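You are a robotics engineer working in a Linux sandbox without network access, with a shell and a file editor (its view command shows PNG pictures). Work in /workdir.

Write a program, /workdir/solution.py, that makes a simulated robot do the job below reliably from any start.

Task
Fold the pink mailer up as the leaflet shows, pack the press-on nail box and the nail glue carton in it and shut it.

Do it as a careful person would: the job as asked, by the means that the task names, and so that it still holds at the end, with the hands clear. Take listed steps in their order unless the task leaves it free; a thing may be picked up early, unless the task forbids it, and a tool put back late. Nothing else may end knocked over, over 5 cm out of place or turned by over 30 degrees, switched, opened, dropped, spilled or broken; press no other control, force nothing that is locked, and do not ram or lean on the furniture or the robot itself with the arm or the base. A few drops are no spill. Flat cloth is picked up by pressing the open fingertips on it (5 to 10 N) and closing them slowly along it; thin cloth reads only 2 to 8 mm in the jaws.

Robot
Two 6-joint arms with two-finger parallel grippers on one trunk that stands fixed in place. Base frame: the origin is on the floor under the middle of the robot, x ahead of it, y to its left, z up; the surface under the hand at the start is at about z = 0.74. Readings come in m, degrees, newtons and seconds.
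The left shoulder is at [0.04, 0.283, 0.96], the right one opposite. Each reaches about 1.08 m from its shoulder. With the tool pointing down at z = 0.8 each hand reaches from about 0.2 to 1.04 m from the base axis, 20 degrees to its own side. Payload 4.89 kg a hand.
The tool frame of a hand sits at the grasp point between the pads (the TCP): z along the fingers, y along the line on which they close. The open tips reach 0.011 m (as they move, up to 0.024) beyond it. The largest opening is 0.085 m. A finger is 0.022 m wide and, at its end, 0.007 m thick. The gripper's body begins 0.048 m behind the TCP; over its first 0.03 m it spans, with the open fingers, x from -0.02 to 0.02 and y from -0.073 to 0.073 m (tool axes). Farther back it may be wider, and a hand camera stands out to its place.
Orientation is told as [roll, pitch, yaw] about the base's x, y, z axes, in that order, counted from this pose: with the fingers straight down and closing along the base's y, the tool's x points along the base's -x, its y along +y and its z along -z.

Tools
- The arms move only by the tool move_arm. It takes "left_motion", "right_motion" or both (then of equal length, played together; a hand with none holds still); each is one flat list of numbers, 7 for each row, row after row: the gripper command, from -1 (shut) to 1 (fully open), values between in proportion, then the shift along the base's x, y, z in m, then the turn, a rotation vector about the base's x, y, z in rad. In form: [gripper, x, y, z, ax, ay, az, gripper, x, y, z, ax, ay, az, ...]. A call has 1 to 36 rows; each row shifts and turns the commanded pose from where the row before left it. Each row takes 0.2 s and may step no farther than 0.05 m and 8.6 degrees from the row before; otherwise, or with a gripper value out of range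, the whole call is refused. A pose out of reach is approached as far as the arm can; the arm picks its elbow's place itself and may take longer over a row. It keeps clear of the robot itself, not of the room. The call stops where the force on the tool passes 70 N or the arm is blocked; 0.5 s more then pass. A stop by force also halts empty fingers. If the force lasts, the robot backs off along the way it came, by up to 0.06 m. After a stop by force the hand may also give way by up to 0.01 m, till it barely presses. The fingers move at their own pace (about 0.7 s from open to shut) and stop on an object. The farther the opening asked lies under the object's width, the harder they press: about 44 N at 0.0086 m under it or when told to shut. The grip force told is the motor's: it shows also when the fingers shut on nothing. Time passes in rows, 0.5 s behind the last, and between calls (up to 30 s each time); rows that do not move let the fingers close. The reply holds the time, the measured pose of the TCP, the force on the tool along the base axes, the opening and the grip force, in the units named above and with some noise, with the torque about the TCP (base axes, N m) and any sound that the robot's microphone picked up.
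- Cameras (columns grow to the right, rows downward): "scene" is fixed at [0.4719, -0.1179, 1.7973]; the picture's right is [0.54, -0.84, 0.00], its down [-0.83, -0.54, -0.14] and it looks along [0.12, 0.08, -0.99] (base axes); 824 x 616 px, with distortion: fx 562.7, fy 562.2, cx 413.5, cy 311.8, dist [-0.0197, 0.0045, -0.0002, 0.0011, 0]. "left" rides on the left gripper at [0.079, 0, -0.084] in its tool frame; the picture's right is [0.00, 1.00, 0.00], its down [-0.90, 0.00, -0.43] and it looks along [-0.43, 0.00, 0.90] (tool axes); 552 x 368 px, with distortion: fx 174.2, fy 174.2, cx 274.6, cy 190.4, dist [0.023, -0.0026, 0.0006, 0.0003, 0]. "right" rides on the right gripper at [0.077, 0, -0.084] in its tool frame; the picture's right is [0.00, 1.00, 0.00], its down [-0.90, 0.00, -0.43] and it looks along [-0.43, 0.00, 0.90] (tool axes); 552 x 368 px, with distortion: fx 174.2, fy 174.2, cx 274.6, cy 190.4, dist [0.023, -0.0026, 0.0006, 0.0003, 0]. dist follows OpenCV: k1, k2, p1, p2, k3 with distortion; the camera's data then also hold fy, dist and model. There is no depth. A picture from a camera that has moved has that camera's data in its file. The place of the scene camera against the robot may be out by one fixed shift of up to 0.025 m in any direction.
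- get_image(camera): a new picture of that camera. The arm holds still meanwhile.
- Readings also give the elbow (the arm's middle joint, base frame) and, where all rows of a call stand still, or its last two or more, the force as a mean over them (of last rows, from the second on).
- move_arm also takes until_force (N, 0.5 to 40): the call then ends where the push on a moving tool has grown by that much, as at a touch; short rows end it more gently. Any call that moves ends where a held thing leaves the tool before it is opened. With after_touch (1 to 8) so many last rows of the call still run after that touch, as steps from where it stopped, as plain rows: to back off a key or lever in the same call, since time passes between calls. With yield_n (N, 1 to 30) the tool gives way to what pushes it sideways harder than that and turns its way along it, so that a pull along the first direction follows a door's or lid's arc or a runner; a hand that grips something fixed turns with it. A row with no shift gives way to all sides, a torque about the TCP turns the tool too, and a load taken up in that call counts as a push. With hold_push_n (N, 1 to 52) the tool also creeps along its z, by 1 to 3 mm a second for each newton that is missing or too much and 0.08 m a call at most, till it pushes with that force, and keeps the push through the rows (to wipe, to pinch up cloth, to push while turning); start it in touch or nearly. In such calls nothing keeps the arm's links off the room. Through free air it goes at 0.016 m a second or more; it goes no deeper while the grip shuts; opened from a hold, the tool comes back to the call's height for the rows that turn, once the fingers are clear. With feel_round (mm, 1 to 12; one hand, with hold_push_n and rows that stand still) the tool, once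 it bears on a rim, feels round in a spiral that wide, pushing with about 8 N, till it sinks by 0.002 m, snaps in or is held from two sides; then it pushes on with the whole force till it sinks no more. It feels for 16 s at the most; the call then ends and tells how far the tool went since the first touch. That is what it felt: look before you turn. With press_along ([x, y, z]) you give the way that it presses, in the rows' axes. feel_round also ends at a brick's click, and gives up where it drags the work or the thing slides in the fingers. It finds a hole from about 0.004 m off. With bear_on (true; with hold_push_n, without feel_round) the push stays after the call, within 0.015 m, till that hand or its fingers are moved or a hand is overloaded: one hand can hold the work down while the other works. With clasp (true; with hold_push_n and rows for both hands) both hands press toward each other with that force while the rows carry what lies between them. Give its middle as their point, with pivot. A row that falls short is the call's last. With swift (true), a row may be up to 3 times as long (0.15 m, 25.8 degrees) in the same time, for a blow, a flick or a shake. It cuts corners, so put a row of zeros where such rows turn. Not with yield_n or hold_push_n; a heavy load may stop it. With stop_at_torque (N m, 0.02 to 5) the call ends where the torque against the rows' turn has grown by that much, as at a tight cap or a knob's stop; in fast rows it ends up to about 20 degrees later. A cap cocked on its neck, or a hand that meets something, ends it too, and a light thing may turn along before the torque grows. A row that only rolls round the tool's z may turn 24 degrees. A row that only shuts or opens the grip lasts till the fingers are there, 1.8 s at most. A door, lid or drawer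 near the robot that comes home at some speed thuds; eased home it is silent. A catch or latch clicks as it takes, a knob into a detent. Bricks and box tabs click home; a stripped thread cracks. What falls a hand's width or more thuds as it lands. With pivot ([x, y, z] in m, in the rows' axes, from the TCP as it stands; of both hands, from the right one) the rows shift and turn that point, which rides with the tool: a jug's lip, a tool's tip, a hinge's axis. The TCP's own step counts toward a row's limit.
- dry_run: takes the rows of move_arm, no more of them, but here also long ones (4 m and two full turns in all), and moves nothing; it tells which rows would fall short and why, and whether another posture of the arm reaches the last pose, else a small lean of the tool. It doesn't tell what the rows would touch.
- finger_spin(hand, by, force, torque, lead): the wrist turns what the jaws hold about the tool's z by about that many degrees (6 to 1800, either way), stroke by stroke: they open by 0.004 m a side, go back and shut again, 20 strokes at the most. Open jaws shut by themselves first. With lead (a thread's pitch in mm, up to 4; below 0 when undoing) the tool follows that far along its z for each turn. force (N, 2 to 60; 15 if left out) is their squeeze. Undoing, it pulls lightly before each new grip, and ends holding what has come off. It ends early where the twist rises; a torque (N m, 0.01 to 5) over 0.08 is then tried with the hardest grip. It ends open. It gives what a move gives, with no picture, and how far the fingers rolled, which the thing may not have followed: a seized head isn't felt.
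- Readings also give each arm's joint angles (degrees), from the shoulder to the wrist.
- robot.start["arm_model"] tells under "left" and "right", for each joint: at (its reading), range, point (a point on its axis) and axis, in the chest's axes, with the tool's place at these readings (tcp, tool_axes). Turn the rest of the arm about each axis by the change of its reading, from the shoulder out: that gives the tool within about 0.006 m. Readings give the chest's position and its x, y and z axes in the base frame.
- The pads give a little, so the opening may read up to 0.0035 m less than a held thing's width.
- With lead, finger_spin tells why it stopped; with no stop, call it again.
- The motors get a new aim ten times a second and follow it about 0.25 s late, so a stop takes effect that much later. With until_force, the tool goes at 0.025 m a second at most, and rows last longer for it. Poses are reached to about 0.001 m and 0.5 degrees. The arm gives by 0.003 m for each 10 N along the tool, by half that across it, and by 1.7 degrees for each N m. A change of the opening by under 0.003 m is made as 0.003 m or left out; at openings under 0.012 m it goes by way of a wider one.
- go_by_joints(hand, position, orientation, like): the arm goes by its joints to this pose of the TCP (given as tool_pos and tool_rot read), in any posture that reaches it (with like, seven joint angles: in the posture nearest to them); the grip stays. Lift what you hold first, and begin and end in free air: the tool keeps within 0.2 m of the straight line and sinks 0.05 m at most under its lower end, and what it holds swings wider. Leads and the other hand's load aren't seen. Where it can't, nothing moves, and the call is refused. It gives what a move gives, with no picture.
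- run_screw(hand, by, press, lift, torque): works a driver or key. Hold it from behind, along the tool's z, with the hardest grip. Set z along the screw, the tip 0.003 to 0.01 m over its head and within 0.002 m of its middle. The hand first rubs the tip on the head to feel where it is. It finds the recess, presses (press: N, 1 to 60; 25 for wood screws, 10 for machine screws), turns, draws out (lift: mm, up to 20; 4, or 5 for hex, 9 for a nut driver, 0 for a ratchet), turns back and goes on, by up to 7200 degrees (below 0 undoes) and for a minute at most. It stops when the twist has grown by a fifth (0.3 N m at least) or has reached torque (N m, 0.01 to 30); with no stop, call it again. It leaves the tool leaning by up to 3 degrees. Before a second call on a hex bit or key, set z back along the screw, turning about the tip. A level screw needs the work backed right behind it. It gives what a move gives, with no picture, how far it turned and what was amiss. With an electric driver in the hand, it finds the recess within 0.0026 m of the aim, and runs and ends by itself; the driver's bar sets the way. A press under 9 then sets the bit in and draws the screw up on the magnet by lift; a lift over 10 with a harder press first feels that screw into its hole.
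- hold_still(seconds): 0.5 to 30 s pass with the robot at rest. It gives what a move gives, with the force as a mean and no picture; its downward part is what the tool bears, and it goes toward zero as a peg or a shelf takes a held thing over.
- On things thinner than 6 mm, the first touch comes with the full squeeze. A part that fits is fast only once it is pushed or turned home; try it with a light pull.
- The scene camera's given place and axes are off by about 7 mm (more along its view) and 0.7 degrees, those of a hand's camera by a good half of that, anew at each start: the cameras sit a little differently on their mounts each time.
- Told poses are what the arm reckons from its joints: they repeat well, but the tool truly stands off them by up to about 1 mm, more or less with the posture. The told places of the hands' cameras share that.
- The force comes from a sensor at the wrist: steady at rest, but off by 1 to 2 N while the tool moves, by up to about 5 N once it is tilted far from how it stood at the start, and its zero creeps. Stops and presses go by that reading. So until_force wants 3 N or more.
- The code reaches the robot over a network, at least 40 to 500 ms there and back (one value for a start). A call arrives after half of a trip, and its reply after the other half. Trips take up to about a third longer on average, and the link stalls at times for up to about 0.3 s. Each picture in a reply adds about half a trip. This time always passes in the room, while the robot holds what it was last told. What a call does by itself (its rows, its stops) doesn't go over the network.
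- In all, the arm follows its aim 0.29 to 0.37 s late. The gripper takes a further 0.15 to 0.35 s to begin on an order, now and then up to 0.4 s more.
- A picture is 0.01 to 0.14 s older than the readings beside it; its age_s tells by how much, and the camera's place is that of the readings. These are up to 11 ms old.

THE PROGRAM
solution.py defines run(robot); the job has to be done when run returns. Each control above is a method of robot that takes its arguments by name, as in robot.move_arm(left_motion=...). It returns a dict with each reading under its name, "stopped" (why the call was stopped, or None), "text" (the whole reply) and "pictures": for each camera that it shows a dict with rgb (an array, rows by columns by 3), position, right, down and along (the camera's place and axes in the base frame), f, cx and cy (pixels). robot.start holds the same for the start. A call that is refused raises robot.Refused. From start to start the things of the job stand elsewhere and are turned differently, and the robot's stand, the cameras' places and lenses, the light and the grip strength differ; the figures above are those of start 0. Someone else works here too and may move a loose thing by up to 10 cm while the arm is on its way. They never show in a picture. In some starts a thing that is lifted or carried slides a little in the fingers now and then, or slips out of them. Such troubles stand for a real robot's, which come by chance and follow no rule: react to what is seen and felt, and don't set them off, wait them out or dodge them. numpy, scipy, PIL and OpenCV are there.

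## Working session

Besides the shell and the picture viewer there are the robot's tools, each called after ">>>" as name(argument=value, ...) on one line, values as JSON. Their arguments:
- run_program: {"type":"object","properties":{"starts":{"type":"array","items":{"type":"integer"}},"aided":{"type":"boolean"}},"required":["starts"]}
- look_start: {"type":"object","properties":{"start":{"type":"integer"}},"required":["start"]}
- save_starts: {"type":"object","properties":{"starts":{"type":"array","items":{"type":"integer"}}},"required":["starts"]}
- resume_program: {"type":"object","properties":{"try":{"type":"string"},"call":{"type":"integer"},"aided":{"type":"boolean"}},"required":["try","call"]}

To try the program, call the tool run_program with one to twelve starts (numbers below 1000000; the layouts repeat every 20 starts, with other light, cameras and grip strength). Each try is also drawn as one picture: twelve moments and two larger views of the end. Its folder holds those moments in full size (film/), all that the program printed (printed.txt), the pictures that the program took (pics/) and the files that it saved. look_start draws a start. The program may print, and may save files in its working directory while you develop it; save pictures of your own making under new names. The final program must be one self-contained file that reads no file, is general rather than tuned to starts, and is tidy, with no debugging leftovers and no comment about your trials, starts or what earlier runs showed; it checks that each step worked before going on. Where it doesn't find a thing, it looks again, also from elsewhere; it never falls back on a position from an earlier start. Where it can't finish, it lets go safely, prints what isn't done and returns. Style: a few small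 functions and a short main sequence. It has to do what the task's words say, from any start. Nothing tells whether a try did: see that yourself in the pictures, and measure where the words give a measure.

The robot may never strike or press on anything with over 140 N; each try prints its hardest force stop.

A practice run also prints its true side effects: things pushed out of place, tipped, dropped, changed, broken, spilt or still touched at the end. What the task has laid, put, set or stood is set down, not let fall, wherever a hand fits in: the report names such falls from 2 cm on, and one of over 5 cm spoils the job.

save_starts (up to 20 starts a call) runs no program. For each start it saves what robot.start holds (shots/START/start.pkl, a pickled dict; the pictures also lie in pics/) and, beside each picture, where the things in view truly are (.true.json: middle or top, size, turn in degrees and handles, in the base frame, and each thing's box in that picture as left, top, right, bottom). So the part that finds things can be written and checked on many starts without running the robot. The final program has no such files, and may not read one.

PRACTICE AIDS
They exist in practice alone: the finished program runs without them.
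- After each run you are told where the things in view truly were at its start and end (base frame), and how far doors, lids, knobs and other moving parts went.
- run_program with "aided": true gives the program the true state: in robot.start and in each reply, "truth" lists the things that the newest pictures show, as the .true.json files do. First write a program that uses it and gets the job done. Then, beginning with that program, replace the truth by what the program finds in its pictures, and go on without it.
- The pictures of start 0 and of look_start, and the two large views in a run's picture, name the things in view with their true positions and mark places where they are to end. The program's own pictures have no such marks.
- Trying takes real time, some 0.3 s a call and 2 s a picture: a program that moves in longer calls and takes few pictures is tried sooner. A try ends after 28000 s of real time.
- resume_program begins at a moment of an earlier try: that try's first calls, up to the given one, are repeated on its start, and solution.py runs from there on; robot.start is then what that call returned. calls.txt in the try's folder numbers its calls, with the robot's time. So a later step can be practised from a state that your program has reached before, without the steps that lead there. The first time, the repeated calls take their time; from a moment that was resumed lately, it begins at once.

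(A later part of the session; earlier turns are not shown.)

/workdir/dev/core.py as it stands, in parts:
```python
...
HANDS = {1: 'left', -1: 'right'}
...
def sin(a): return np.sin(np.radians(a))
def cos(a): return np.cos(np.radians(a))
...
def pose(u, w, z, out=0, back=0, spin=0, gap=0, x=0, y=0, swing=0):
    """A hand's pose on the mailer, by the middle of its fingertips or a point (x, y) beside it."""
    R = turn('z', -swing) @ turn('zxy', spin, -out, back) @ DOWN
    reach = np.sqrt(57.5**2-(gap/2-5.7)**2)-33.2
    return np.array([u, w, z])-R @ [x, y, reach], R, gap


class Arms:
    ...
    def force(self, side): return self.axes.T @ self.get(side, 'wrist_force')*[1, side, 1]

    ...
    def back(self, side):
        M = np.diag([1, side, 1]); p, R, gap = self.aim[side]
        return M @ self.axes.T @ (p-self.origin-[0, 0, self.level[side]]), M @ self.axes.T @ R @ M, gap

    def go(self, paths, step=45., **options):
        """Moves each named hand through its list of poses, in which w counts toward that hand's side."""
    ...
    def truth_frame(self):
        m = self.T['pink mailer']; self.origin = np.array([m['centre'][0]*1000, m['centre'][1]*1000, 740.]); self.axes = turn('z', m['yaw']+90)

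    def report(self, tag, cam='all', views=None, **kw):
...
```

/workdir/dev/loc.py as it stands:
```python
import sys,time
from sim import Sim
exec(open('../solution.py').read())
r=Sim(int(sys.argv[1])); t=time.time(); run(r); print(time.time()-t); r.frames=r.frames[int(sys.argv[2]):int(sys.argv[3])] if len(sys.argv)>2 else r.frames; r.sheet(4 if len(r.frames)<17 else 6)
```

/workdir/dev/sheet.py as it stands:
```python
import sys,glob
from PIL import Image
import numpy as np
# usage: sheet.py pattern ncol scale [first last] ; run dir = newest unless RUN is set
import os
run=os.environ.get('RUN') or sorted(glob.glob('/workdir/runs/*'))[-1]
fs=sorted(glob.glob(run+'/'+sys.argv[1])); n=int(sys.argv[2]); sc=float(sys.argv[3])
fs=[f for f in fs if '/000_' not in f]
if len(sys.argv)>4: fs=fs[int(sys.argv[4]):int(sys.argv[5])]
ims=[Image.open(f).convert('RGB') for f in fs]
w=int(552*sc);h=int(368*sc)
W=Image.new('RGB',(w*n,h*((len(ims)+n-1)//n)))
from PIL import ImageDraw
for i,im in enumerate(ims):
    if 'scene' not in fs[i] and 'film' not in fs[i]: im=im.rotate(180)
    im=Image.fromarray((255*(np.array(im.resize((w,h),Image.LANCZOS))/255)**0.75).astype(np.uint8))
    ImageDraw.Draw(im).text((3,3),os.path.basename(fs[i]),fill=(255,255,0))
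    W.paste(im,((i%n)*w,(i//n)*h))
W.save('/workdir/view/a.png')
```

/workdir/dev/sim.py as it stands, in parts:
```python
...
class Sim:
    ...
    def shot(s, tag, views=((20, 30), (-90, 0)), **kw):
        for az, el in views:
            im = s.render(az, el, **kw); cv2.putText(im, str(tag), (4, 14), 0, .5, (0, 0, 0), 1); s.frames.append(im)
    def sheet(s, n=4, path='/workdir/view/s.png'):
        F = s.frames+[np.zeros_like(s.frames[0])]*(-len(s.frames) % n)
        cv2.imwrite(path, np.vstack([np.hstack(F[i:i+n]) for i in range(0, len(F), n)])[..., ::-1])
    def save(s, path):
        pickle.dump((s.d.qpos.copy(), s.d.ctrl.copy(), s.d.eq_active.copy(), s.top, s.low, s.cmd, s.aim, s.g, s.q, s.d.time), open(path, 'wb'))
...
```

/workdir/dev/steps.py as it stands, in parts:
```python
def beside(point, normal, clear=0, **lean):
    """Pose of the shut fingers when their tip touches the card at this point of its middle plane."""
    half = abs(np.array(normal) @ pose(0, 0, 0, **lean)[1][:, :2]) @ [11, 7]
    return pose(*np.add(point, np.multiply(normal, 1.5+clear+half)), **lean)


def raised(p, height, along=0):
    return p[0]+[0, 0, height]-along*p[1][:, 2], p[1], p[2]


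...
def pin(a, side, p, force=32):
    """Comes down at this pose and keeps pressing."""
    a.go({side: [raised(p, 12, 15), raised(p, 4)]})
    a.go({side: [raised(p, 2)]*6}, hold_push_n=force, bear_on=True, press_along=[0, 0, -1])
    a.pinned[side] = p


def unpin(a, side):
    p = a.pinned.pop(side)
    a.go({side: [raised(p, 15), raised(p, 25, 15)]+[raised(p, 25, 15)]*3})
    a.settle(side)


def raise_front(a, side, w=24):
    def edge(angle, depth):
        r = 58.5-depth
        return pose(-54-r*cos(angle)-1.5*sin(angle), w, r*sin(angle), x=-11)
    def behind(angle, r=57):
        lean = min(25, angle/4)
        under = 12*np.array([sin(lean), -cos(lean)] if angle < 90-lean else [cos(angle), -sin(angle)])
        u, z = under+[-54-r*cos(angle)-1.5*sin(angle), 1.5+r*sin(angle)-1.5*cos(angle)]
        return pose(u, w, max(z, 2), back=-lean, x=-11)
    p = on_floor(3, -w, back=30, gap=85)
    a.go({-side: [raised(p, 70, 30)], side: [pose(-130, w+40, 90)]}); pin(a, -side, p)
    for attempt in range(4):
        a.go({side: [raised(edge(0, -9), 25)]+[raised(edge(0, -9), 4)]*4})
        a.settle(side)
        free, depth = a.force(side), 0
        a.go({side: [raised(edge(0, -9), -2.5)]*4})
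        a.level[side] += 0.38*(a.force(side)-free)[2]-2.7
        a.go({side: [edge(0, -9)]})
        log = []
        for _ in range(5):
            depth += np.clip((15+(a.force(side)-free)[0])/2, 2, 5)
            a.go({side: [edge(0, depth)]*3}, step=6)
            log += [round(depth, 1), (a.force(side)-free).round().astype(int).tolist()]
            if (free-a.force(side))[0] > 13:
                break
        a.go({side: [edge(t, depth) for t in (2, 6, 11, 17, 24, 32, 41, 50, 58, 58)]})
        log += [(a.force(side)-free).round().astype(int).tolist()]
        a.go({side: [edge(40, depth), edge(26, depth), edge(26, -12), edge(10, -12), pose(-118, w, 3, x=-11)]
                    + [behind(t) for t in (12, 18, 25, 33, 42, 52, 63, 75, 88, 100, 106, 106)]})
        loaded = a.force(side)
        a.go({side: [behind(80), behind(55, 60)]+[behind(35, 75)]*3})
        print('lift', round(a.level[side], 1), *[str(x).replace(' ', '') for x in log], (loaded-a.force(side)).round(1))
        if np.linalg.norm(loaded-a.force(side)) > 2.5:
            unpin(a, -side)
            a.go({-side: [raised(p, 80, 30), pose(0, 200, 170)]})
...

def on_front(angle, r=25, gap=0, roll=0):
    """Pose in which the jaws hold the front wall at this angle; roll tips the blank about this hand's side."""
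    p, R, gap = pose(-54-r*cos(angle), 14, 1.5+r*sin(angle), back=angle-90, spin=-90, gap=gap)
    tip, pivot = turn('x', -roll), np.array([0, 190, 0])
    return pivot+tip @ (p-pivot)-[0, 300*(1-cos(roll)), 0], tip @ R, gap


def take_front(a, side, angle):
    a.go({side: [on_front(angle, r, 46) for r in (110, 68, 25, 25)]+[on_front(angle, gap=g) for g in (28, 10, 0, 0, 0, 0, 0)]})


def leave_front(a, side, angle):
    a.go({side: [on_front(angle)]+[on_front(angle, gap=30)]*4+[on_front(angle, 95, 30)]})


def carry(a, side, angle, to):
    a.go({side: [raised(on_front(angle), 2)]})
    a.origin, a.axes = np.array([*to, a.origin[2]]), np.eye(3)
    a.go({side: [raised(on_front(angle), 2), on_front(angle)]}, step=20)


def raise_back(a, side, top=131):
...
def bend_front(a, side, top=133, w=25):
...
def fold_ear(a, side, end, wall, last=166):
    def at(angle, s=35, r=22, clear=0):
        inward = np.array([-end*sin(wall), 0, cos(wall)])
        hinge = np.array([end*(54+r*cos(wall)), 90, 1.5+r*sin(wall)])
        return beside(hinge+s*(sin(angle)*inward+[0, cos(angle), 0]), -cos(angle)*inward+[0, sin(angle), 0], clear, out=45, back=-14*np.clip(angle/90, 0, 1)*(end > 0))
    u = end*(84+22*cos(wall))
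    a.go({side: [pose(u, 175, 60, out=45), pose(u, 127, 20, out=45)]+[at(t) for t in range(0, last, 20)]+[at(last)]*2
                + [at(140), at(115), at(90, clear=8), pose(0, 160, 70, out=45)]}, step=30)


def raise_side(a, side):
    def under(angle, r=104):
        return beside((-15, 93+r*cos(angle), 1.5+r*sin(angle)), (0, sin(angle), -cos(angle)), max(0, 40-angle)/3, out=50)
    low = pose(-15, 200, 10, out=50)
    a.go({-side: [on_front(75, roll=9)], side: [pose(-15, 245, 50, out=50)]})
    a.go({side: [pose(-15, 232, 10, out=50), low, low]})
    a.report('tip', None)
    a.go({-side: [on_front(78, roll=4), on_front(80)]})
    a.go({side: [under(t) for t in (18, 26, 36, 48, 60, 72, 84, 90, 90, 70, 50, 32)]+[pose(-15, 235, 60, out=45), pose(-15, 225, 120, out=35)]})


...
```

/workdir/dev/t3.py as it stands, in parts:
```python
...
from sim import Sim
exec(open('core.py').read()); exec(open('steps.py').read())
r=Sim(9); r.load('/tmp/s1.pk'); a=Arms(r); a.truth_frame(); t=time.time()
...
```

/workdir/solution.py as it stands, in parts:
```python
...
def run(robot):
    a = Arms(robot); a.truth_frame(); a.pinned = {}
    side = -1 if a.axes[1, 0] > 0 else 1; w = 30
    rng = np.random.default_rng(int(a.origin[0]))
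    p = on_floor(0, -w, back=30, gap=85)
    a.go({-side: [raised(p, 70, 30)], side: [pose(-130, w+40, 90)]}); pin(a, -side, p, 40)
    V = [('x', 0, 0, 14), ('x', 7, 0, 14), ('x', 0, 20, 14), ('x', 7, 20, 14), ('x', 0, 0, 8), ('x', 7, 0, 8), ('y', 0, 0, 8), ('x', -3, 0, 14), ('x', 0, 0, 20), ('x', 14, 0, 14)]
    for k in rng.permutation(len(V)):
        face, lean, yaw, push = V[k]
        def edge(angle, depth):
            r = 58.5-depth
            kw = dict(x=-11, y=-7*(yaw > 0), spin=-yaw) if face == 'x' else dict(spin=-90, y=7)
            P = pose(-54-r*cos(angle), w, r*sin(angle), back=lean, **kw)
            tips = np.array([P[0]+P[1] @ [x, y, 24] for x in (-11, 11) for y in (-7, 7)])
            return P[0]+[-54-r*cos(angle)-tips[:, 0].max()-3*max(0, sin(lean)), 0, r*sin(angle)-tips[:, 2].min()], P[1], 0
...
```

>>> run_program(starts=[2,9,5,4], aided=true)

```text
start 2: the program ran to its end; ended at 163 s after 116 calls; force stops 0; side effects: none; picture: runs/023_start2/film.png
truly, at the start (base frame, m): pink mailer middle [0.451, -0.05, 0.741], turned -92.0 degrees; press-on nail box middle [0.53, 0.334, 0.748], turned 118.0 degrees; pink mailer inside top [0.455, -0.05, 0.743], turned -92.0 degrees; nail glue carton middle [0.519, -0.338, 0.748], turned 156.0 degrees; pink mailer left lid wing middle [0.621, 0.048, 0.741], turned to 0.0 degrees (shut 90.0, open 0.0); pink mailer left back ear middle [0.537, 0.061, 0.741], turned to 0.0 degrees (shut 90.0, open 0.0); pink mailer left inner wall middle [0.458, 0.138, 0.741], turned to 0.0 degrees (shut 90.0, open 0.0); pink mailer left wall top middle [0.457, 0.106, 0.741], turned to 0.0 degrees (shut 90.0, open 0.0); pink mailer left outer wall middle [0.455, 0.073, 0.741],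 turned to -0.0 degrees (shut 90.0, open 0.0); pink mailer lid middle [0.617, -0.056, 0.741], turned to -0.0 degrees (shut 90.0, open 0.0); pink mailer tuck flap middle [0.695, -0.058, 0.741], turned to -0.0 degrees (shut 90.0, open 0.0); leaflet middle [0.868, -0.035, 0.873], turned -97.0 degrees; pink mailer back wall middle [0.535, -0.053, 0.741], turned to -0.0 degrees (shut 90.0, open 0.0); pink mailer right lid wing middle [0.614, -0.159, 0.741], turned to 0.0 degrees (shut 90.0, open 0.0); pink mailer left front ear middle [0.373, 0.066, 0.741], turned to -0.0 degrees (shut 90.0, open 0.0); pink mailer right back ear middle [0.53, -0.166, 0.741], turned to 0.0 degrees (shut 90.0, open 0.0)
truly, at the end (base frame, m): pink mailer middle [0.459, -0.049, 0.742], turned -92.0 degrees; press-on nail box middle [0.53, 0.334, 0.748], turned 118.0 degrees; pink mailer inside top [0.463, -0.049, 0.743], turned -92.0 degrees; nail glue carton middle [0.519, -0.338, 0.748], turned 156.0 degrees; pink mailer front wall middle [0.376, -0.046, 0.742], turned to 1.1 degrees (shut 90.0, open 0.0); pink mailer left front ear middle [0.382, 0.068, 0.742], turned to 0.0 degrees (shut 90.0, open 0.0); pink mailer back wall middle [0.543, -0.053, 0.742], turned to 0.0 degrees (shut 90.0, open 0.0); pink mailer left outer wall middle [0.464, 0.074, 0.742], turned to 0.1 degrees (shut 90.0, open 0.0); pink mailer left back ear middle [0.546, 0.061, 0.742], turned to 0.0 degrees (shut 90.0, open 0.0); pink mailer left wall top middle [0.465, 0.107, 0.742], turned to -0.0 degrees (shut 90.0, open 0.0); pink mailer right front ear middle [0.372, -0.159, 0.742], turned to 0.0 degrees (shut 90.0, open 0.0); pink mailer right outer wall middle [0.454, -0.172, 0.742], turned to 0.1 degrees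 (shut 90.0, open 0.0); pink mailer lid middle [0.624, -0.056, 0.742], turned to -0.0 degrees (shut 90.0, open 0.0); pink mailer left inner wall middle [0.467, 0.139, 0.742], turned to -0.0 degrees (shut 90.0, open 0.0); pink mailer right back ear middle [0.536, -0.166, 0.742], turned to 0.0 degrees (shut 90.0, open 0.0); pink mailer left lid wing middle [0.629, 0.047, 0.742], turned to 0.0 degrees (shut 90.0, open 0.0)
truly, parts that move: pink mailer left lid wing turns from 90 (shut) to 0 (open) degrees: 0 at the start, 0 to 0 on the way, 0 at the end; pink mailer left back ear turns from 90 (shut) to 0 (open) degrees: 0 at the start, 0 to 0.1 on the way, 0 at the end; pink mailer left inner wall turns from 90 (shut) to 0 (open) degrees: 0 at the start, 0 to 0 on the way, -0 at the end; pink mailer left wall top turns from 90 (shut) to 0 (open) degrees: 0 at the start, 0 to 0 on the way, -0 at the end; pink mailer left outer wall turns from 90 (shut) to 0 (open) degrees: -0 at the start, -0 to 0.1 on the way, 0.1 at the end; pink mailer lid turns from 90 (shut) to 0 (open) degrees: -0 at the start, -0 to -0 on the way, -0 at the end; pink mailer tuck flap turns from 90 (shut) to 0 (open) degrees: -0 at the start, -0 to -0 on the way, -0 at the end; pink mailer back wall turns from 90 (shut) to 0 (open) degrees: -0 at the start, -0 to -0 on the way, 0 at the end
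('x', 0, 0, 8) d3.1 l-1.2 -9,6@-0.3 -7,0@-0.1 -5,-2@1.1 -7,-2@3.5 -1,-2@8.9
('y', 0, 0, 8) d4.2 l0.4 -9,2@-0.0 -8,-1@1.3 -8,-2@2.4 -7,-2@5.2 -7,-2@8.3
('x', 0, 0, 14) d6.2 l0.3 -13,2@0.2 -16,0@0.2 -15,-1@1.8 -15,-1@5.0 -14,-2@7.8
('x', 7, 20, 14) d7.3 l-0.1 -16,7@-0.2 -15,1@-0.1 -15,-0@1.4 -14,-1@3.7 -14,-1@7.1
('x', -3, 0, 14) d5.0 l-0.1 -17,5@-0.2 -15,-0@-0.1 -16,-1@1.5 -15,-1@3.9 -15,-2@7.3
('x', 7, 0, 8) d3.7 l0.6 -11,1@-0.2 -10,-0@1.1 -10,-1@3.1 -11,-2@6.6 -10,-2@9.7
('x', 7, 0, 14) d5.0 l0.3 -16,6@-0.1 -14,-0@0.1 -14,-1@2.0 -13,-1@5.2 -14,-1@8.0
('x', 0, 0, 20) d8.3 l-0.4 -20,4@-0.4 -17,1@-0.3 -18,-1@1.5 -17,-1@4.3 -18,-1@7.1
('x', 14, 0, 14) d5.0 l0.2 -15,4@-0.1 -14,1@-0.2 -14,-0@1.6 -13,-0@4.8 0,-0@10.2
('x', 0, 20, 14) d5.0 l0.2 -14,4@0.2 -15,-0@0.3 -15,-0@2.4 -14,-0@5.4 -14,-1@9.1
STOP stopped in row 4 (right hand): the held thing left the tool; the commanded pose is now the measured one

start 9: the program ran to its end; ended at 175 s after 117 calls; force stops 0; side effects: none; picture: runs/023_start9/film.png
truly, at the start (base frame, m): pink mailer middle [0.503, -0.05, 0.741], turned -90.0 degrees; press-on nail box middle [0.596, 0.234, 0.748], turned 58.0 degrees; pink mailer inside top [0.507, -0.051, 0.743], turned -90.0 degrees; nail glue carton middle [0.575, -0.335, 0.748], turned -110.0 degrees; pink mailer right inner wall middle [0.502, -0.239, 0.741], turned to 0.0 degrees (shut 90.0, open 0.0); pink mailer right back ear middle [0.584, -0.165, 0.741], turned to 0.0 degrees (shut 90.0, open 0.0); pink mailer right wall top middle [0.502, -0.206, 0.741], turned to 0.0 degrees (shut 90.0, open 0.0); pink mailer right lid wing middle [0.668, -0.155, 0.741], turned to 0.0 degrees (shut 90.0, open 0.0); pink mailer left inner wall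 middle [0.504, 0.138, 0.741], turned to 0.0 degrees (shut 90.0, open 0.0); pink mailer left wall top middle [0.504, 0.105, 0.741], turned to 0.0 degrees (shut 90.0, open 0.0); pink mailer right outer wall middle [0.502, -0.173, 0.741], turned to -0.0 degrees (shut 90.0, open 0.0); pink mailer left outer wall middle [0.503, 0.073, 0.741], turned to -0.0 degrees (shut 90.0, open 0.0); pink mailer left back ear middle [0.585, 0.063, 0.741], turned to 0.0 degrees (shut 90.0, open 0.0); pink mailer left front ear middle [0.421, 0.064, 0.741], turned to -0.0 degrees (shut 90.0, open 0.0); pink mailer right front ear middle [0.42, -0.164, 0.741], turned to -0.0 degrees (shut 90.0, open 0.0); pink mailer left lid wing middle [0.669, 0.052, 0.741], turned to 0.0 degrees (shut 90.0, open 0.0)
truly, at the end (base frame, m): pink mailer middle [0.508, -0.05, 0.742], turned -91.0 degrees; press-on nail box middle [0.596, 0.234, 0.748], turned 58.0 degrees; pink mailer inside top [0.512, -0.05, 0.743], turned -91.0 degrees; nail glue carton middle [0.575, -0.335, 0.748], turned -110.0 degrees; pink mailer front wall middle [0.425, -0.049, 0.742], turned to 0.9 degrees (shut 90.0, open 0.0); pink mailer back wall middle [0.592, -0.051, 0.742], turned to -0.0 degrees (shut 90.0, open 0.0); pink mailer left front ear middle [0.427, 0.065, 0.742], turned to 0.0 degrees (shut 90.0, open 0.0); pink mailer left outer wall middle [0.51, 0.073, 0.742], turned to 0.0 degrees (shut 90.0, open 0.0); pink mailer left back ear middle [0.592, 0.063, 0.742], turned to 0.0 degrees (shut 90.0, open 0.0); pink mailer left wall top middle [0.51, 0.106, 0.742], turned to -0.0 degrees (shut 90.0, open 0.0); pink mailer right front ear middle [0.425, -0.162, 0.742], turned to 0.0 degrees (shut 90.0, open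 0.0); pink mailer right outer wall middle [0.507, -0.173, 0.742], turned to 0.1 degrees (shut 90.0, open 0.0); pink mailer lid middle [0.674, -0.052, 0.742], turned to -0.0 degrees (shut 90.0, open 0.0); pink mailer right back ear middle [0.589, -0.164, 0.742], turned to 0.0 degrees (shut 90.0, open 0.0); pink mailer left inner wall middle [0.51, 0.138, 0.742], turned to -0.0 degrees (shut 90.0, open 0.0); pink mailer left lid wing middle [0.675, 0.052, 0.742], turned to 0.0 degrees (shut 90.0, open 0.0)
truly, parts that move: pink mailer right inner wall turns from 90 (shut) to 0 (open) degrees: 0 at the start, 0 to 0 on the way, 0 at the end; pink mailer right back ear turns from 90 (shut) to 0 (open) degrees: 0 at the start, 0 to 0 on the way, 0 at the end; pink mailer right wall top turns from 90 (shut) to 0 (open) degrees: 0 at the start, 0 to 0 on the way, 0 at the end; pink mailer right lid wing turns from 90 (shut) to 0 (open) degrees: 0 at the start, 0 to 0 on the way, 0 at the end; pink mailer left inner wall turns from 90 (shut) to 0 (open) degrees: 0 at the start, 0 to 0 on the way, -0 at the end; pink mailer left wall top turns from 90 (shut) to 0 (open) degrees: 0 at the start, 0 to 0 on the way, -0 at the end; pink mailer right outer wall turns from 90 (shut) to 0 (open) degrees: -0 at the start, -0 to 0.1 on the way, 0.1 at the end; pink mailer left outer wall turns from 90 (shut) to 0 (open) degrees: -0 at the start, -0 to -0 on the way, 0 at the end
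('x', 0, 0, 8) d4.0 l-0.2 -10,2@-0.4 -8,-1@0.3 -8,-0@2.1 -7,-2@5.2 -11,-2@9.0
('x', -3, 0, 14) d5.0 l-0.0 -15,3@-0.2 -10,-2@-0.3 -10,-2@2.1 -9,-2@4.7 -8,-2@8.3
('x', 0, 20, 14) d6.6 l-0.8 -14,5@-0.5 -13,-0@-0.4 -12,-1@1.4 -12,-1@3.6 -13,-2@7.1
('x', 7, 20, 14) d6.9 l-0.6 -17,5@-0.3 -14,-1@-0.3 -14,-1@0.8 -14,-1@3.4 -14,-2@6.8
('y', 0, 0, 8) d4.0 l0.6 -9,-0@0.2 -8,-1@1.1 -8,-1@2.6 -9,-2@4.9 -8,-2@9.1
('x', 0, 0, 14) d5.0 l-0.5 -17,5@-0.5 -13,-1@-0.5 -14,-1@1.5 -17,-1@3.7 -15,-2@7.3
('x', 7, 0, 14) d5.0 l-0.9 -13,6@-0.5 -12,1@-0.5 -12,-1@1.5 -12,-1@4.3 -12,-2@7.9
('x', 7, 0, 8) d5.0 l-1.0 -13,5@-0.5 -12,2@-0.5 -12,-2@0.4 -11,-1@3.0 -11,-2@6.9
('x', 14, 0, 14) d5.0 l-0.9 -17,7@-0.4 -15,1@-0.4 -14,0@1.6 -16,0@4.0 -15,-1@7.8
('x', 0, 0, 20) d6.6 l-0.2 -21,7@-0.4 -19,2@-0.4 -19,0@1.2 -19,0@3.7 -19,-0@7.1

start 5: the program ran to its end; ended at 162 s after 120 calls; force stops 0; side effects: none; picture: runs/023_start5/film.png
truly, at the start (base frame, m): pink mailer middle [0.499, 0.055, 0.741], turned -76.0 degrees; press-on nail box middle [0.545, 0.36, 0.748], turned 150.0 degrees; pink mailer inside top [0.503, 0.056, 0.743], turned -76.0 degrees; nail glue carton middle [0.579, -0.315, 0.748], turned -132.0 degrees; pink mailer right inner wall middle [0.544, -0.128, 0.741], turned to 0.0 degrees (shut 90.0, open 0.0); pink mailer right wall top middle [0.537, -0.097, 0.741], turned to 0.0 degrees (shut 90.0, open 0.0); pink mailer right back ear middle [0.606, -0.036, 0.741], turned to 0.0 degrees (shut 90.0, open 0.0); pink mailer right outer wall middle [0.529, -0.065, 0.741], turned to -0.0 degrees (shut 90.0, open 0.0); pink mailer right lid wing middle [0.685, -0.006, 0.741], turned to 0.0 degrees (shut 90.0, open 0.0); pink mailer right front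 ear middle [0.447, -0.075, 0.741], turned to -0.0 degrees (shut 90.0, open 0.0); pink mailer left lid wing middle [0.636, 0.195, 0.741], turned to 0.0 degrees (shut 90.0, open 0.0); pink mailer left back ear middle [0.552, 0.185, 0.741], turned to 0.0 degrees (shut 90.0, open 0.0); pink mailer left inner wall middle [0.454, 0.237, 0.741], turned to 0.0 degrees (shut 90.0, open 0.0); pink mailer back wall middle [0.58, 0.075, 0.741], turned to -0.0 degrees (shut 90.0, open 0.0); pink mailer left wall top middle [0.462, 0.206, 0.741], turned to 0.0 degrees (shut 90.0, open 0.0); leaflet middle [0.909, -0.018, 0.873], turned -103.0 degrees
truly, at the end (base frame, m): pink mailer middle [0.505, 0.055, 0.742], turned -76.0 degrees; press-on nail box middle [0.545, 0.36, 0.748], turned 150.0 degrees; pink mailer inside top [0.509, 0.056, 0.743], turned -76.0 degrees; nail glue carton middle [0.579, -0.315, 0.748], turned -132.0 degrees; pink mailer front wall middle [0.424, 0.034, 0.742], turned to 0.8 degrees (shut 90.0, open 0.0); pink mailer back wall middle [0.586, 0.075, 0.742], turned to 0.0 degrees (shut 90.0, open 0.0); pink mailer right front ear middle [0.453, -0.076, 0.742], turned to 0.0 degrees (shut 90.0, open 0.0); pink mailer right outer wall middle [0.535, -0.065, 0.742], turned to 0.0 degrees (shut 90.0, open 0.0); pink mailer right back ear middle [0.613, -0.035, 0.742], turned to 0.0 degrees (shut 90.0, open 0.0); pink mailer right wall top middle [0.543, -0.096, 0.742], turned to -0.0 degrees (shut 90.0, open 0.0); pink mailer left front ear middle [0.397, 0.145, 0.742], turned to 0.0 degrees (shut 90.0, open 0.0); pink mailer left outer wall middle [0.475, 0.174, 0.742], turned to 0.1 degrees (shut 90.0, open 0.0); pink mailer lid middle [0.665, 0.095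, 0.742], turned to -0.0 degrees (shut 90.0, open 0.0); pink mailer right inner wall middle [0.551, -0.128, 0.742], turned to -0.0 degrees (shut 90.0, open 0.0); pink mailer left back ear middle [0.557, 0.185, 0.742], turned to 0.0 degrees (shut 90.0, open 0.0); pink mailer right lid wing middle [0.691, -0.005, 0.742], turned to 0.0 degrees (shut 90.0, open 0.0)
truly, parts that move: pink mailer right inner wall turns from 90 (shut) to 0 (open) degrees: 0 at the start, 0 to 0 on the way, -0 at the end; pink mailer right wall top turns from 90 (shut) to 0 (open) degrees: 0 at the start, 0 to 0 on the way, -0 at the end; pink mailer right back ear turns from 90 (shut) to 0 (open) degrees: 0 at the start, 0 to 0 on the way, 0 at the end; pink mailer right outer wall turns from 90 (shut) to 0 (open) degrees: -0 at the start, -0 to 0.1 on the way, 0 at the end; pink mailer right lid wing turns from 90 (shut) to 0 (open) degrees: 0 at the start, 0 to 0 on the way, 0 at the end; pink mailer right front ear turns from 90 (shut) to 0 (open) degrees: -0 at the start, -0 to -0 on the way, 0 at the end; pink mailer left lid wing turns from 90 (shut) to 0 (open) degrees: 0 at the start, 0 to 0 on the way, 0 at the end; pink mailer left back ear turns from 90 (shut) to 0 (open) degrees: 0 at the start, 0 to 0 on the way, 0 at the end
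('y', 0, 0, 8) d4.8 l-0.4 -9,4@-0.4 -7,-1@-0.2 -6,-1@1.8 -8,-2@4.8 -6,-2@7.8
('x', 14, 0, 14) d6.3 l0.8 -13,2@-0.0 -12,-1@-0.0 -12,-1@2.1 -11,-1@4.8 -13,-1@8.5
('x', 0, 0, 20) d9.0 l-0.9 -21,8@-0.4 -20,3@-0.3 -19,0@-0.4 -19,-1@2.3 -19,-1@5.5
('x', 7, 0, 14) d5.0 l0.0 -15,3@-0.4 -13,-0@-0.4 -12,-0@1.6 -15,-0@4.2 -14,-0@8.1
('x', 7, 20, 14) d7.9 l0.2 -15,3@-0.5 -15,-0@-0.2 -14,-1@1.2 -14,-1@3.6 -14,-1@7.5
('x', 0, 0, 8) d3.6 l-0.7 -8,4@-0.5 -9,0@-0.5 -9,-1@1.2 -9,-1@4.0 -7,-2@7.6
('x', 0, 20, 14) d6.2 l0.1 -15,5@-0.4 -13,0@-0.3 -13,-1@1.3 -12,-1@3.9 -14,-1@7.1
('x', 7, 0, 8) d4.7 l-0.7 -13,5@-0.5 -12,-0@-0.4 -12,-1@1.4 -11,-1@3.9 -13,-2@7.2
('x', -3, 0, 14) d5.0 l-0.3 -16,5@-0.4 -15,1@-0.4 -14,-1@1.0 -14,-1@4.3 -15,-1@7.3
('x', 0, 0, 14) d5.0 l-0.2 -16,4@-0.4 -15,1@-0.3 -14,-1@1.3 -14,-1@4.0 -14,-2@7.5

start 4: the program ran to its end; ended at 153 s after 123 calls; force stops 1, the hardest at 70 N; side effects: none; picture: runs/023_start4/film.png
truly, at the start (base frame, m): pink mailer middle [0.514, -0.122, 0.741], turned -41.0 degrees; press-on nail box middle [0.584, 0.261, 0.748], turned -110.0 degrees; pink mailer inside top [0.517, -0.119, 0.743], turned -41.0 degrees; nail glue carton middle [0.556, -0.378, 0.748], turned -64.0 degrees; pink mailer right front ear middle [0.547, -0.259, 0.741], turned to -0.0 degrees (shut 90.0, open 0.0); pink mailer right inner wall middle [0.657, -0.245, 0.741], turned to 0.0 degrees (shut 90.0, open 0.0); pink mailer right wall top middle [0.632, -0.224, 0.741], turned to 0.0 degrees (shut 90.0, open 0.0); pink mailer left lid wing middle [0.545, 0.071, 0.741], turned to 0.0 degrees (shut 90.0, open 0.0); pink mailer right outer wall middle [0.607, -0.203, 0.741], turned to -0.0 degrees (shut 90.0, open 0.0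); pink mailer left back ear middle [0.482, 0.014, 0.741], turned to 0.0 degrees (shut 90.0, open 0.0); pink mailer lid middle [0.623, 0.003, 0.741], turned to -0.0 degrees (shut 90.0, open 0.0); pink mailer tuck flap middle [0.674, 0.062, 0.741], turned to -0.0 degrees (shut 90.0, open 0.0); pink mailer front wall middle [0.46, -0.185, 0.741], turned to 0.0 degrees (shut 90.0, open 0.0); pink mailer back wall middle [0.569, -0.059, 0.741], turned to -0.0 degrees (shut 90.0, open 0.0); pink mailer right back ear middle [0.654, -0.134, 0.741], turned to 0.0 degrees (shut 90.0, open 0.0); pink mailer left outer wall middle [0.421, -0.042, 0.741], turned to -0.0 degrees (shut 90.0, open 0.0)
truly, at the end (base frame, m): pink mailer middle [0.553, -0.093, 0.742], turned -46.0 degrees; press-on nail box middle [0.584, 0.261, 0.748], turned -110.0 degrees; pink mailer inside top [0.556, -0.091, 0.743], turned -46.0 degrees; nail glue carton middle [0.556, -0.378, 0.748], turned -64.0 degrees; pink mailer front wall middle [0.493, -0.151, 0.742], turned to 0.8 degrees (shut 90.0, open 0.0); pink mailer back wall middle [0.614, -0.035, 0.741], turned to 0.0 degrees (shut 90.0, open 0.0); pink mailer right front ear middle [0.573, -0.232, 0.742], turned to 0.0 degrees (shut 90.0, open 0.0); pink mailer right outer wall middle [0.639, -0.182, 0.742], turned to 0.0 degrees (shut 90.0, open 0.0); pink mailer right back ear middle [0.691, -0.118, 0.742], turned to 0.0 degrees (shut 90.0, open 0.0); pink mailer right wall top middle [0.661, -0.206, 0.742], turned to 0.0 degrees (shut 90.0, open 0.0); pink mailer left front ear middle [0.415, -0.069, 0.742], turned to 0.0 degrees (shut 90.0, open 0.0); pink mailer lid middle [0.672, 0.021, 0.742], turned to 0.0 degrees (shut 90.0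, open 0.0); pink mailer left outer wall middle [0.468, -0.005, 0.742], turned to 0.0 degrees (shut 90.0, open 0.0); pink mailer right inner wall middle [0.684, -0.229, 0.742], turned to 0.0 degrees (shut 90.0, open 0.0); pink mailer left back ear middle [0.534, 0.045, 0.742], turned to 0.0 degrees (shut 90.0, open 0.0); pink mailer right lid wing middle [0.745, -0.053, 0.742], turned to 0.0 degrees (shut 90.0, open 0.0)
truly, parts that move: pink mailer right front ear turns from 90 (shut) to 0 (open) degrees: -0 at the start, -0 to -0 on the way, 0 at the end; pink mailer right inner wall turns from 90 (shut) to 0 (open) degrees: 0 at the start, 0 to 0 on the way, 0 at the end; pink mailer right wall top turns from 90 (shut) to 0 (open) degrees: 0 at the start, 0 to 0 on the way, 0 at the end; pink mailer left lid wing turns from 90 (shut) to 0 (open) degrees: 0 at the start, 0 to 0 on the way, 0 at the end; pink mailer right outer wall turns from 90 (shut) to 0 (open) degrees: -0 at the start, -0 to -0 on the way, 0 at the end; pink mailer left back ear turns from 90 (shut) to 0 (open) degrees: 0 at the start, 0 to 0 on the way, 0 at the end; pink mailer lid turns from 90 (shut) to 0 (open) degrees: -0 at the start, -0 to -0 on the way, 0 at the end; pink mailer tuck flap turns from 90 (shut) to 0 (open) degrees: -0 at the start, -0 to -0 on the way, -0 at the end
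('x', 0, 0, 14) d6.7 l0.3 -16,2@-0.3 -15,-0@1.0 -15,-0@2.2 -14,-1@5.5 -14,-0@8.6
('x', 0, 20, 14) d6.9 l0.3 -15,2@-0.5 -15,-0@-0.4 -14,-0@1.8 -14,-1@4.6 -15,-0@8.2
('x', -3, 0, 14) d5.0 l0.0 -16,2@-0.3 -16,-0@-0.3 -15,-1@1.8 -15,-1@4.8 -14,-1@8.7
('x', 7, 20, 14) d5.0 l-0.8 -15,12@-0.6 -12,-0@-0.4 -11,-1@1.7 -11,-1@4.5 -10,-2@7.5
('y', 0, 0, 8) d5.1 l0.7 -10,2@-0.4 -8,-0@1.1 -8,-0@3.2 -8,-1@5.4 -10,-1@8.6
STOP stopped in row 3 (right hand): the force on the tool passed its limit at 70 N (the readings are from after the stop); the commanded pose is now the me
('x', 0, 0, 20) d25.0 l-1.8 -7,7@-0.3 -6,4@-0.2 -4,1@-0.2 -0,-1@2.7
('x', 14, 0, 14) d14.2 l0.3 -14,2@-0.4 -12,-2@-0.4 -9,-8@-0.2 -8,-11@0.8 -8,-13@3.8
('x', 0, 0, 8) d2.2 l-1.4 -11,4@-0.3 -9,-0@0.0 -8,-1@2.3 -4,-0@6.5 -4,-1@10.2
('x', 7, 0, 14) d3.2 l-1.0 -14,2@-0.3 -14,-1@0.4 -13,-4@0.8 -14,-6@2.6 -13,-7@6.1
('x', 7, 0, 8) d2.9 l-0.4 -11,1@-0.5 -10,-4@-0.4 -10,-6@0.5 -10,-10@1.5 -11,-14@3.8
```

```bash
cd /workdir; sed -n 58,75p runs/023_start4/calls.txt | tr '\n' ';'; RUN=runs/023_start4 python3 dev/sheet.py 'film/*.png' 3 1.0 4 10
```

```text
58 74.3 s move_arm;59 75.2 s move_arm;60 76.3 s move_arm;61 76.3 s get_image;62 80.1 s move_arm;63 81.2 s move_arm;64 82.0 s move_arm;65 83.5 s move_arm;66 84.8 s move_arm;67 86.0 s move_arm;68 87.3 s move_arm;69 88.6 s move_arm;70 89.9 s move_arm;71 91.2 s move_arm;72 93.3 s move_arm;73 94.3 s move_arm;74 94.4 s get_image;75 96.4 s move_arm;
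```

View /workdir/view/a.png

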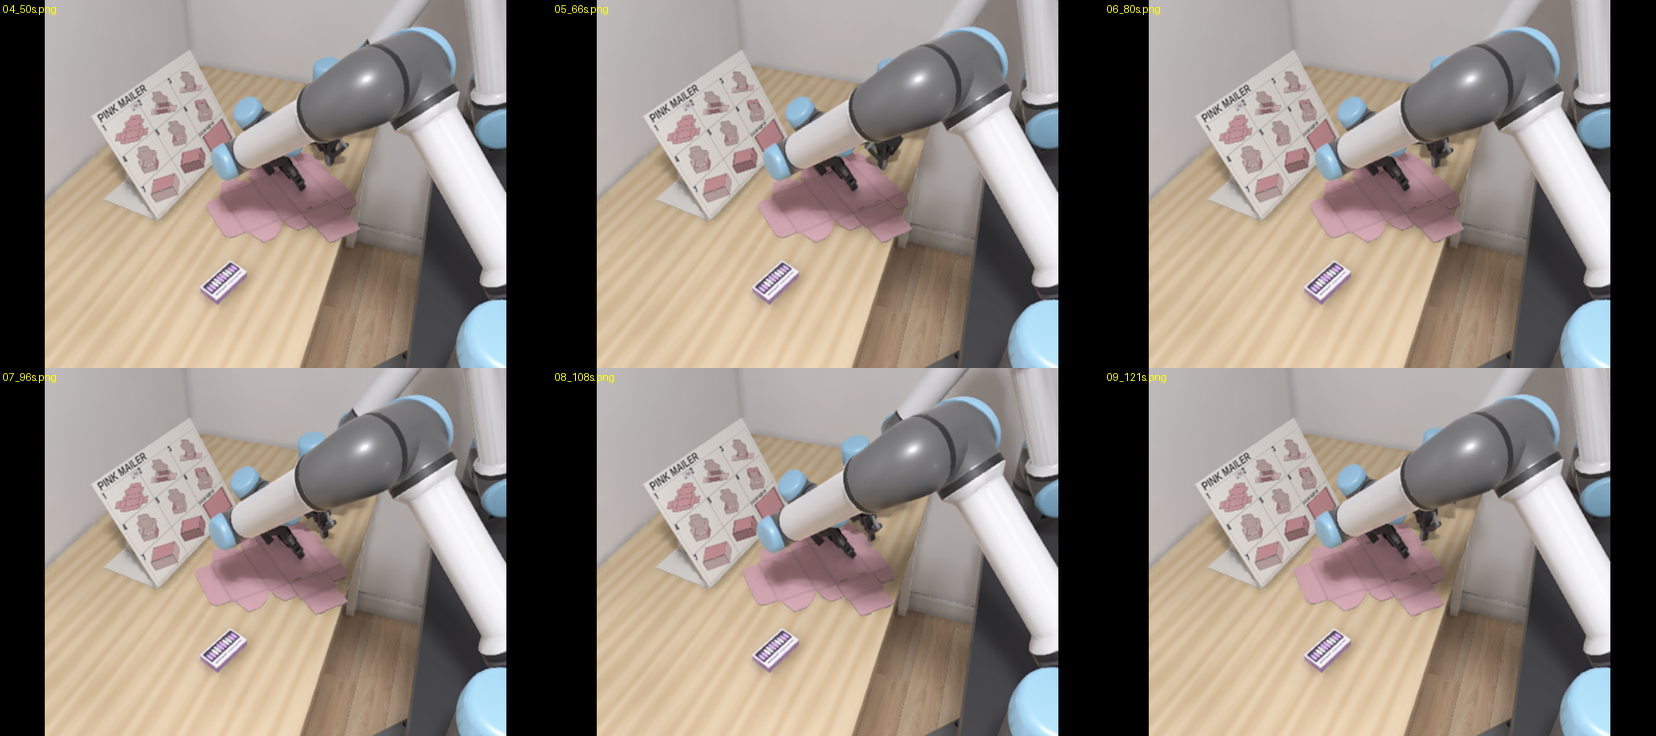

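```bash
cd /workdir
cd dev; python3 - <<'E'
s=open('steps.py').read()
s=s.replace("        a.go({side: [edge(t, depth) for t in (2, 6, 11, 17, 24, 32, 41, 50, 58, 58)]})\n",
"""        for t in (2, 4, 7, 11, 16, 22):
            a.go({side: [edge(t, depth)]*3})
            log += [round((a.force(side)-free)[0])]
            if (free-a.force(side))[0] < 3:
                break
        else:
            a.go({side: [edge(t, depth) for t in (26, 31, 37, 44, 51, 58, 58)]})
""")
s=s.replace("a.go({side: [raised(edge(0, -9), -2.5)]*4})","a.go({side: [raised(edge(0, -9), z) for z in (2, 0, -1.5, -2.5, -2.5, -2.5, -2.5)]})")
s=s.replace("pin(a, -side, p)\n    for attempt in range(4)","pin(a, -side, p, 40)\n    for attempt in range(6)")
s=s.replace("def at(angle, s=35, r=22, clear=0):","def at(angle, s=35, r=13, clear=0):")
s=s.replace("pose(u, 127, 20, out=45)","pose(u, 127, 15, out=45)")
i=s.index('def raise_side')
s=s[:i]+'''def raise_side(a, side, wall, pivot):
    def under(angle, r=104):
        return beside((-15, 93+r*cos(angle), 1.5+r*sin(angle)), (0, sin(angle), -cos(angle)), max(0, 40-angle)/3, out=50)
    low = pose(-15, 200, 10, out=50)
    a.go({-side: [on_front(wall, roll=3600/(pivot+210), pivot=pivot)], side: [pose(-15, 245, 50, out=50)]})
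    a.go({side: [pose(-15, 232, 10, out=50), low, low]})
    a.go({-side: [on_front(wall, roll=4, pivot=pivot), on_front(wall)]})
    a.go({side: [under(t) for t in (18, 26, 36, 48, 60, 72, 84, 90, 90, 70, 50, 32)]+[pose(-15, 235, 60, out=45), pose(-15, 225, 120, out=35)]})


def hold_ears(a, side, start=54):
    def at(wall, dz=0):
        u, z = 54+45.3*cos(wall)-41*sin(wall), 3+45.3*sin(wall)+41*cos(wall)
        return pose(0, 94, z+dz, spin=-90, gap=2*u-7+(90-wall)/8)
    a.go({side: [at(start, 60), at(start, 8)]+[at(t, -2) for t in range(start, 91, 3)]+[at(90, -5), at(90, -7), at(90, -7), at(90, -7)]})
    a.pinned[side] = at(90)


def inner_wall(outer, fold, along):
    """Point on the inner wall's face, and the face's normal, as (w, z)."""
    way = lambda angle: np.array([cos(angle), sin(angle)])
    return [93.2, 1.5]+59.2*way(outer)+6.7*way(outer+fold/2)+along*way(outer+fold)+1.5*way(outer+fold-90), way(outer+fold-90)


def roll_side(a, side):
    def push(outer, fold, clear=0):
        point, normal = inner_wall(outer, fold, 44)
        return beside((0, *point), (0, *normal), clear-1.5, out=np.interp(fold, (30, 100), (50, 20)))
    def lead(outer, fold, clear=0):
        point, normal = inner_wall(outer, fold, 44)
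        return pose(0, *point+clear*normal, out=46, gap=74, y=-37)
    def pinch(fold, extra=0, dz=0):
        inside, outside = inner_wall(90, fold, 50-fold/15)[0], np.array([94.7, 22])
        (w, z), (dw, dh) = (inside+outside)/2, outside-inside
        return pose(0, w, z+dz, out=np.degrees(np.arctan2(-dh, dw)), gap=np.hypot(dw, dh)+extra)
    a.go({side: [pose(0, 235, 110, out=45), push(25, 0, 15)]+[push(t, 0) for t in (35, 50, 65, 80)]+[push(90, f) for f in (0, 15, 30, 45, 60, 75, 90, 102, 112, 112)]}, step=20)
    a.report('pre', HANDS[side], views=((0, 0),))
    a.go({side: [push(85, 90), push(70, 70), push(55, 58), push(42, 45, 15)]+[lead(42, 45, 35)]*4}, step=25)
    a.report('back', HANDS[side], views=((0, 0),))
    a.go({side: [lead(*p) for p in ((46, 55), (55, 61), (65, 68), (75, 76), (83, 83))]+[pinch(90, 2)]*2}, step=15)
    a.report('over', HANDS[side], views=((0, 0),))
    for f in (120, 150, 172):
        a.go({side: [pinch(f-k, 1) for k in (22, 15, 7, 0, 0)]})
        a.report(f'f{f}', HANDS[side], views=((0, 0),))
    a.go({side: [pinch(180, -3)]*4})
    a.report('shut', HANDS[side], views=((0, 0),))
    a.go({side: [pinch(180, -3, -z) for z in (2, 4, 6, 8, 8, 8)]})
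    a.report('press', HANDS[side], views=((0, 0),))
    a.go({side: [pinch(180, -3)]+[pinch(180, 18)]*4+[pinch(180, 18, 70)]})
'''
s=s.replace("def on_front(angle, r=25, gap=0, roll=0):","def on_front(angle, r=25, gap=0, roll=0, pivot=190):").replace("np.array([0, 190, 0])","np.array([0, pivot, 0])")
open('steps.py','w').write(s)
E
cat > m1.py <<'E'


def run(robot):
    a = Arms(robot); a.truth_frame(); a.pinned = {}
    def look(tag, side, **kw): a.report(tag, HANDS[side], **kw); a.truth_frame()
    c = lambda n: np.array(a.T[n]['centre'])*1000
    h = -1 if a.axes[1, 0] > 0 else 1
    raise_front(a, h); look('F', h)
    take_front(a, h, 58)
    carry(a, h, 58, (min(a.origin[0]-10, 500), (c('press-on nail box')[1]+c('nail glue carton')[1])/2)); look('carry', h)
    raise_back(a, -h); look('B', h)
    if a.origin[0] < 450:
        take_front(a, h, 58); carry(a, h, 58, (460, a.origin[1])); leave_front(a, h, 52); look('carry', -h)
    bend_front(a, -h); look('F2', h)
    for h in (h, -h):
        take_front(a, h, 70); a.go({h: [on_front(80)]})
        for e in (-1, 1): fold_ear(a, -h, e, a.T['back wall']['now'] if e > 0 else 80)
        look('ears', -h)
        if a.T[HANDS[h]+' front ear']['now'] < 20:
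            leave_front(a, h, 70); a.go({h: [pose(-70, 150, 130, out=20, spin=-45), pose(-90, 200, 110, out=45)], -h: [pose(-70, 140, 150, spin=-45, gap=40)]})
    raise_side(a, -h, 80, 190); leave_front(a, h, 70); look('side', -h)
    if type(robot).__name__ == 'Sim': robot.save('/tmp/side.pkl')
    rolls(a, h, look)


def rolls(a, h, look):
    hold_ears(a, h); look('hold', -h); roll_side(a, -h); look('free', -h); unpin(a, h); look('free', -h)
    if a.T[HANDS[-h]+' outer wall']['now'] > 80:
        h = -h
        a.go({-h: [raised(a.back(-h), 60), pose(-30, 215, 140, out=25)]})
        take_front(a, h, 84); raise_side(a, -h, 84, 95); look('side', -h)
        roll_side(a, -h); look('free', -h); leave_front(a, h, 84)
    a.go({s: [raised(a.back(s), 70), pose(-80, 150, 150, gap=85)] for s in HANDS}); a.report('end')
E
cat core.py steps.py m1.py > ../solution.py; python3 loc.py 5 22 46
```

```text
lift -0.0 5.0 [-12,0,1] 7.0 [-16,0,1] -16 -15 -15 -15 -15 -15 [-15,0,11] [-4.4  0.   2.5]
F t33.3  [0,0,0]o0 [0,0,0]o0 1,-0 y14| FW52
carry t40.4  [0,0,0]o0 [0,0,0]o4 1,0 y0| FW56
tip t44.8  [0,0,0]o0 [0,0,0]o4 0,1 y-0 tilt12| FW53
pin t54.5  [0,0,-1]o0 [0,0,31]o84 1,-2 y-2| BW6 L4
   [sim 58.9] contact right_body / tuck flap 0.8 N
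Btop t60.0  [0,-1,10]o0 [1,-1,31]o85 2,-3 y-2| BW57 L107 TF-18
B t67.3  [0,0,0]o0 [0,0,0]o84 1,-3 y-2| L56 TF-6
Ftop t76.1  [-8,1,-1]o0 [0,1,31]o85 0,0 y-2|
F2 t81.8  [0,0,0]o0 [0,0,0]o84 1,-0 y-2| FW67
   [sim 95.3] contact left lid wing / left_cplb 6.6 N
ears t98.4  [0,0,0]o0 [0,0,0]o4 1,-0 y-2| FW79 BW54 L42 LFE85 LBE78 LLW44
   [sim 116.9] contact right lid wing / right_cpla 4.0 N
ears t120.0  [0,0,0]o4 [0,0,0]o0 1,0 y-2| L33 RFE86 RBE81 RLW20
side t129.9  [0,0,0]o28 [0,0,0]o0 1,0 y-2| FW67 ROW41Traceback (most recent call last):
  File "/workdir/dev/loc.py", line 4, in <module>
    r=Sim(int(sys.argv[1])); t=time.time(); run(r); print(time.time()-t); r.frames=r.frames[int(sys.argv[2]):int(sys.argv[3])] if len(sys.argv)>2 else r.frames; r.sheet(4 if len(r.frames)<17 else 6)
                                            ~~~^^^
  File "<string>", line 300, in run
  File "<string>", line 304, in rolls
  File "<string>", line 243, in hold_ears
  File "<string>", line 65, in go
  File "/workdir/dev/sim.py", line 184, in move_arm
    r = M[h][i]; assert np.linalg.norm(r[1:4]) <= .05001 and np.degrees(np.linalg.norm(r[4:])) <= (24 if np.allclose(np.cross(r[4:], s.cmd[h][1][:, 2]), 0, atol=2e-3) else 8.6) and abs(r[0]) <= 1, r
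                        ^^^^^^^^^^^^^^^^^^^^^^^^^^^^^^^^^^^^^^^^^^^^^^^^^^^^^^^^^^^^^^^^^^^^^^^^^^^^^^^^^^^^^^^^^^^^^^^^^^^^^^^^^^^^^^^^^^^^^^^^^^^^^^^^^^^^^^^^^^^^^^^^^^^^^^^^^^^^^^^^^^^^^^^^^^^
AssertionError: [1.17444589e+00 3.28381711e-02 2.54492565e-02 6.15449684e-03
 4.56808770e-03 1.16265596e-01 5.75857095e-04]
```

```bash
cd /workdir/dev; sed -i 's|gap=2\*u-7+(90-wall)/8)|gap=min(85, 2*u-7+(90-wall)/8))|; s/def hold_ears(a, side, start=54)/def hold_ears(a, side, start=57)/' steps.py; cat core.py steps.py m1.py > ../solution.py; cat > t1.py <<'E'
import sys,time
from sim import Sim
exec(open('../solution.py').read())
r=Sim(int(sys.argv[1])); t0,t1=float(sys.argv[2]),float(sys.argv[3]); adv=r.advance; n=0
def advance(*a,**k):
    global n
    x=adv(*a,**k); t=r.d.time
    if t>t0:
        n+=1
        if n%int(sys.argv[4])==0:
            r.shot('%.1f'%t,views=(eval(sys.argv[5]),),at=eval(sys.argv[6]),span=float(sys.argv[7])); print('%.1f'%t,{k:round(np.degrees(r.d.joint(k).qpos[0])) for k in sys.argv[8].split(',')},r.force('left').round(1),r.force('right').round(1))
    if t>t1: r.sheet(6); raise SystemExit
    return x
r.advance=advance
run(r)
E
python3 t1.py 5 54.5 59.3 2 '(-90,0)' '(100,0,100)' .45 'back wall,lid,tuck flap' | tail -13
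```

```text
54.9 {'back wall': 8, 'lid': 6, 'tuck flap': 1} [ 0.7  0.3 -0.7] [ 0.4  0.2 31.2]
55.3 {'back wall': 14, 'lid': 10, 'tuck flap': 2} [-1.5  2.8 -1.5] [ 0.9  0.  31.1]
55.7 {'back wall': 29, 'lid': 10, 'tuck flap': 2} [-1.3  3.4 -1.6] [ 1.4 -0.3 31. ]
56.1 {'back wall': 45, 'lid': 10, 'tuck flap': 2} [-0.7  4.5 -1.5] [ 2.  -0.6 31. ]
56.5 {'back wall': 58, 'lid': 10, 'tuck flap': 3} [-0.1  3.1 -1. ] [ 2.  -0.7 30.9]
56.9 {'back wall': 67, 'lid': 10, 'tuck flap': 3} [ 0.3  1.4 -0.4] [ 2.  -0.8 30.9]
57.3 {'back wall': 78, 'lid': 9, 'tuck flap': 2} [ 0.4  0.8 -0.4] [ 2.  -0.8 30.9]
57.7 {'back wall': 87, 'lid': 8, 'tuck flap': 3} [ 0.3  0.6 -0. ] [ 1.9 -0.8 30.9]
58.1 {'back wall': 100, 'lid': 9, 'tuck flap': 3} [-0.6 -0.2  1.9] [ 1.9 -0.8 30.8]
58.5 {'back wall': 104, 'lid': 24, 'tuck flap': 1} [-6.1  0.3  7.3] [ 1.9 -0.8 30.8]
   [sim 58.9] contact right_body / tuck flap 0.8 N
58.9 {'back wall': 63, 'lid': 96, 'tuck flap': -7} [-1.7 -0.3  2.8] [ 1.8 -0.8 30.8]
59.3 {'back wall': 57, 'lid': 106, 'tuck flap': -17} [-0.5 -0.6  9.5] [ 1.4 -0.8 30.6]
```

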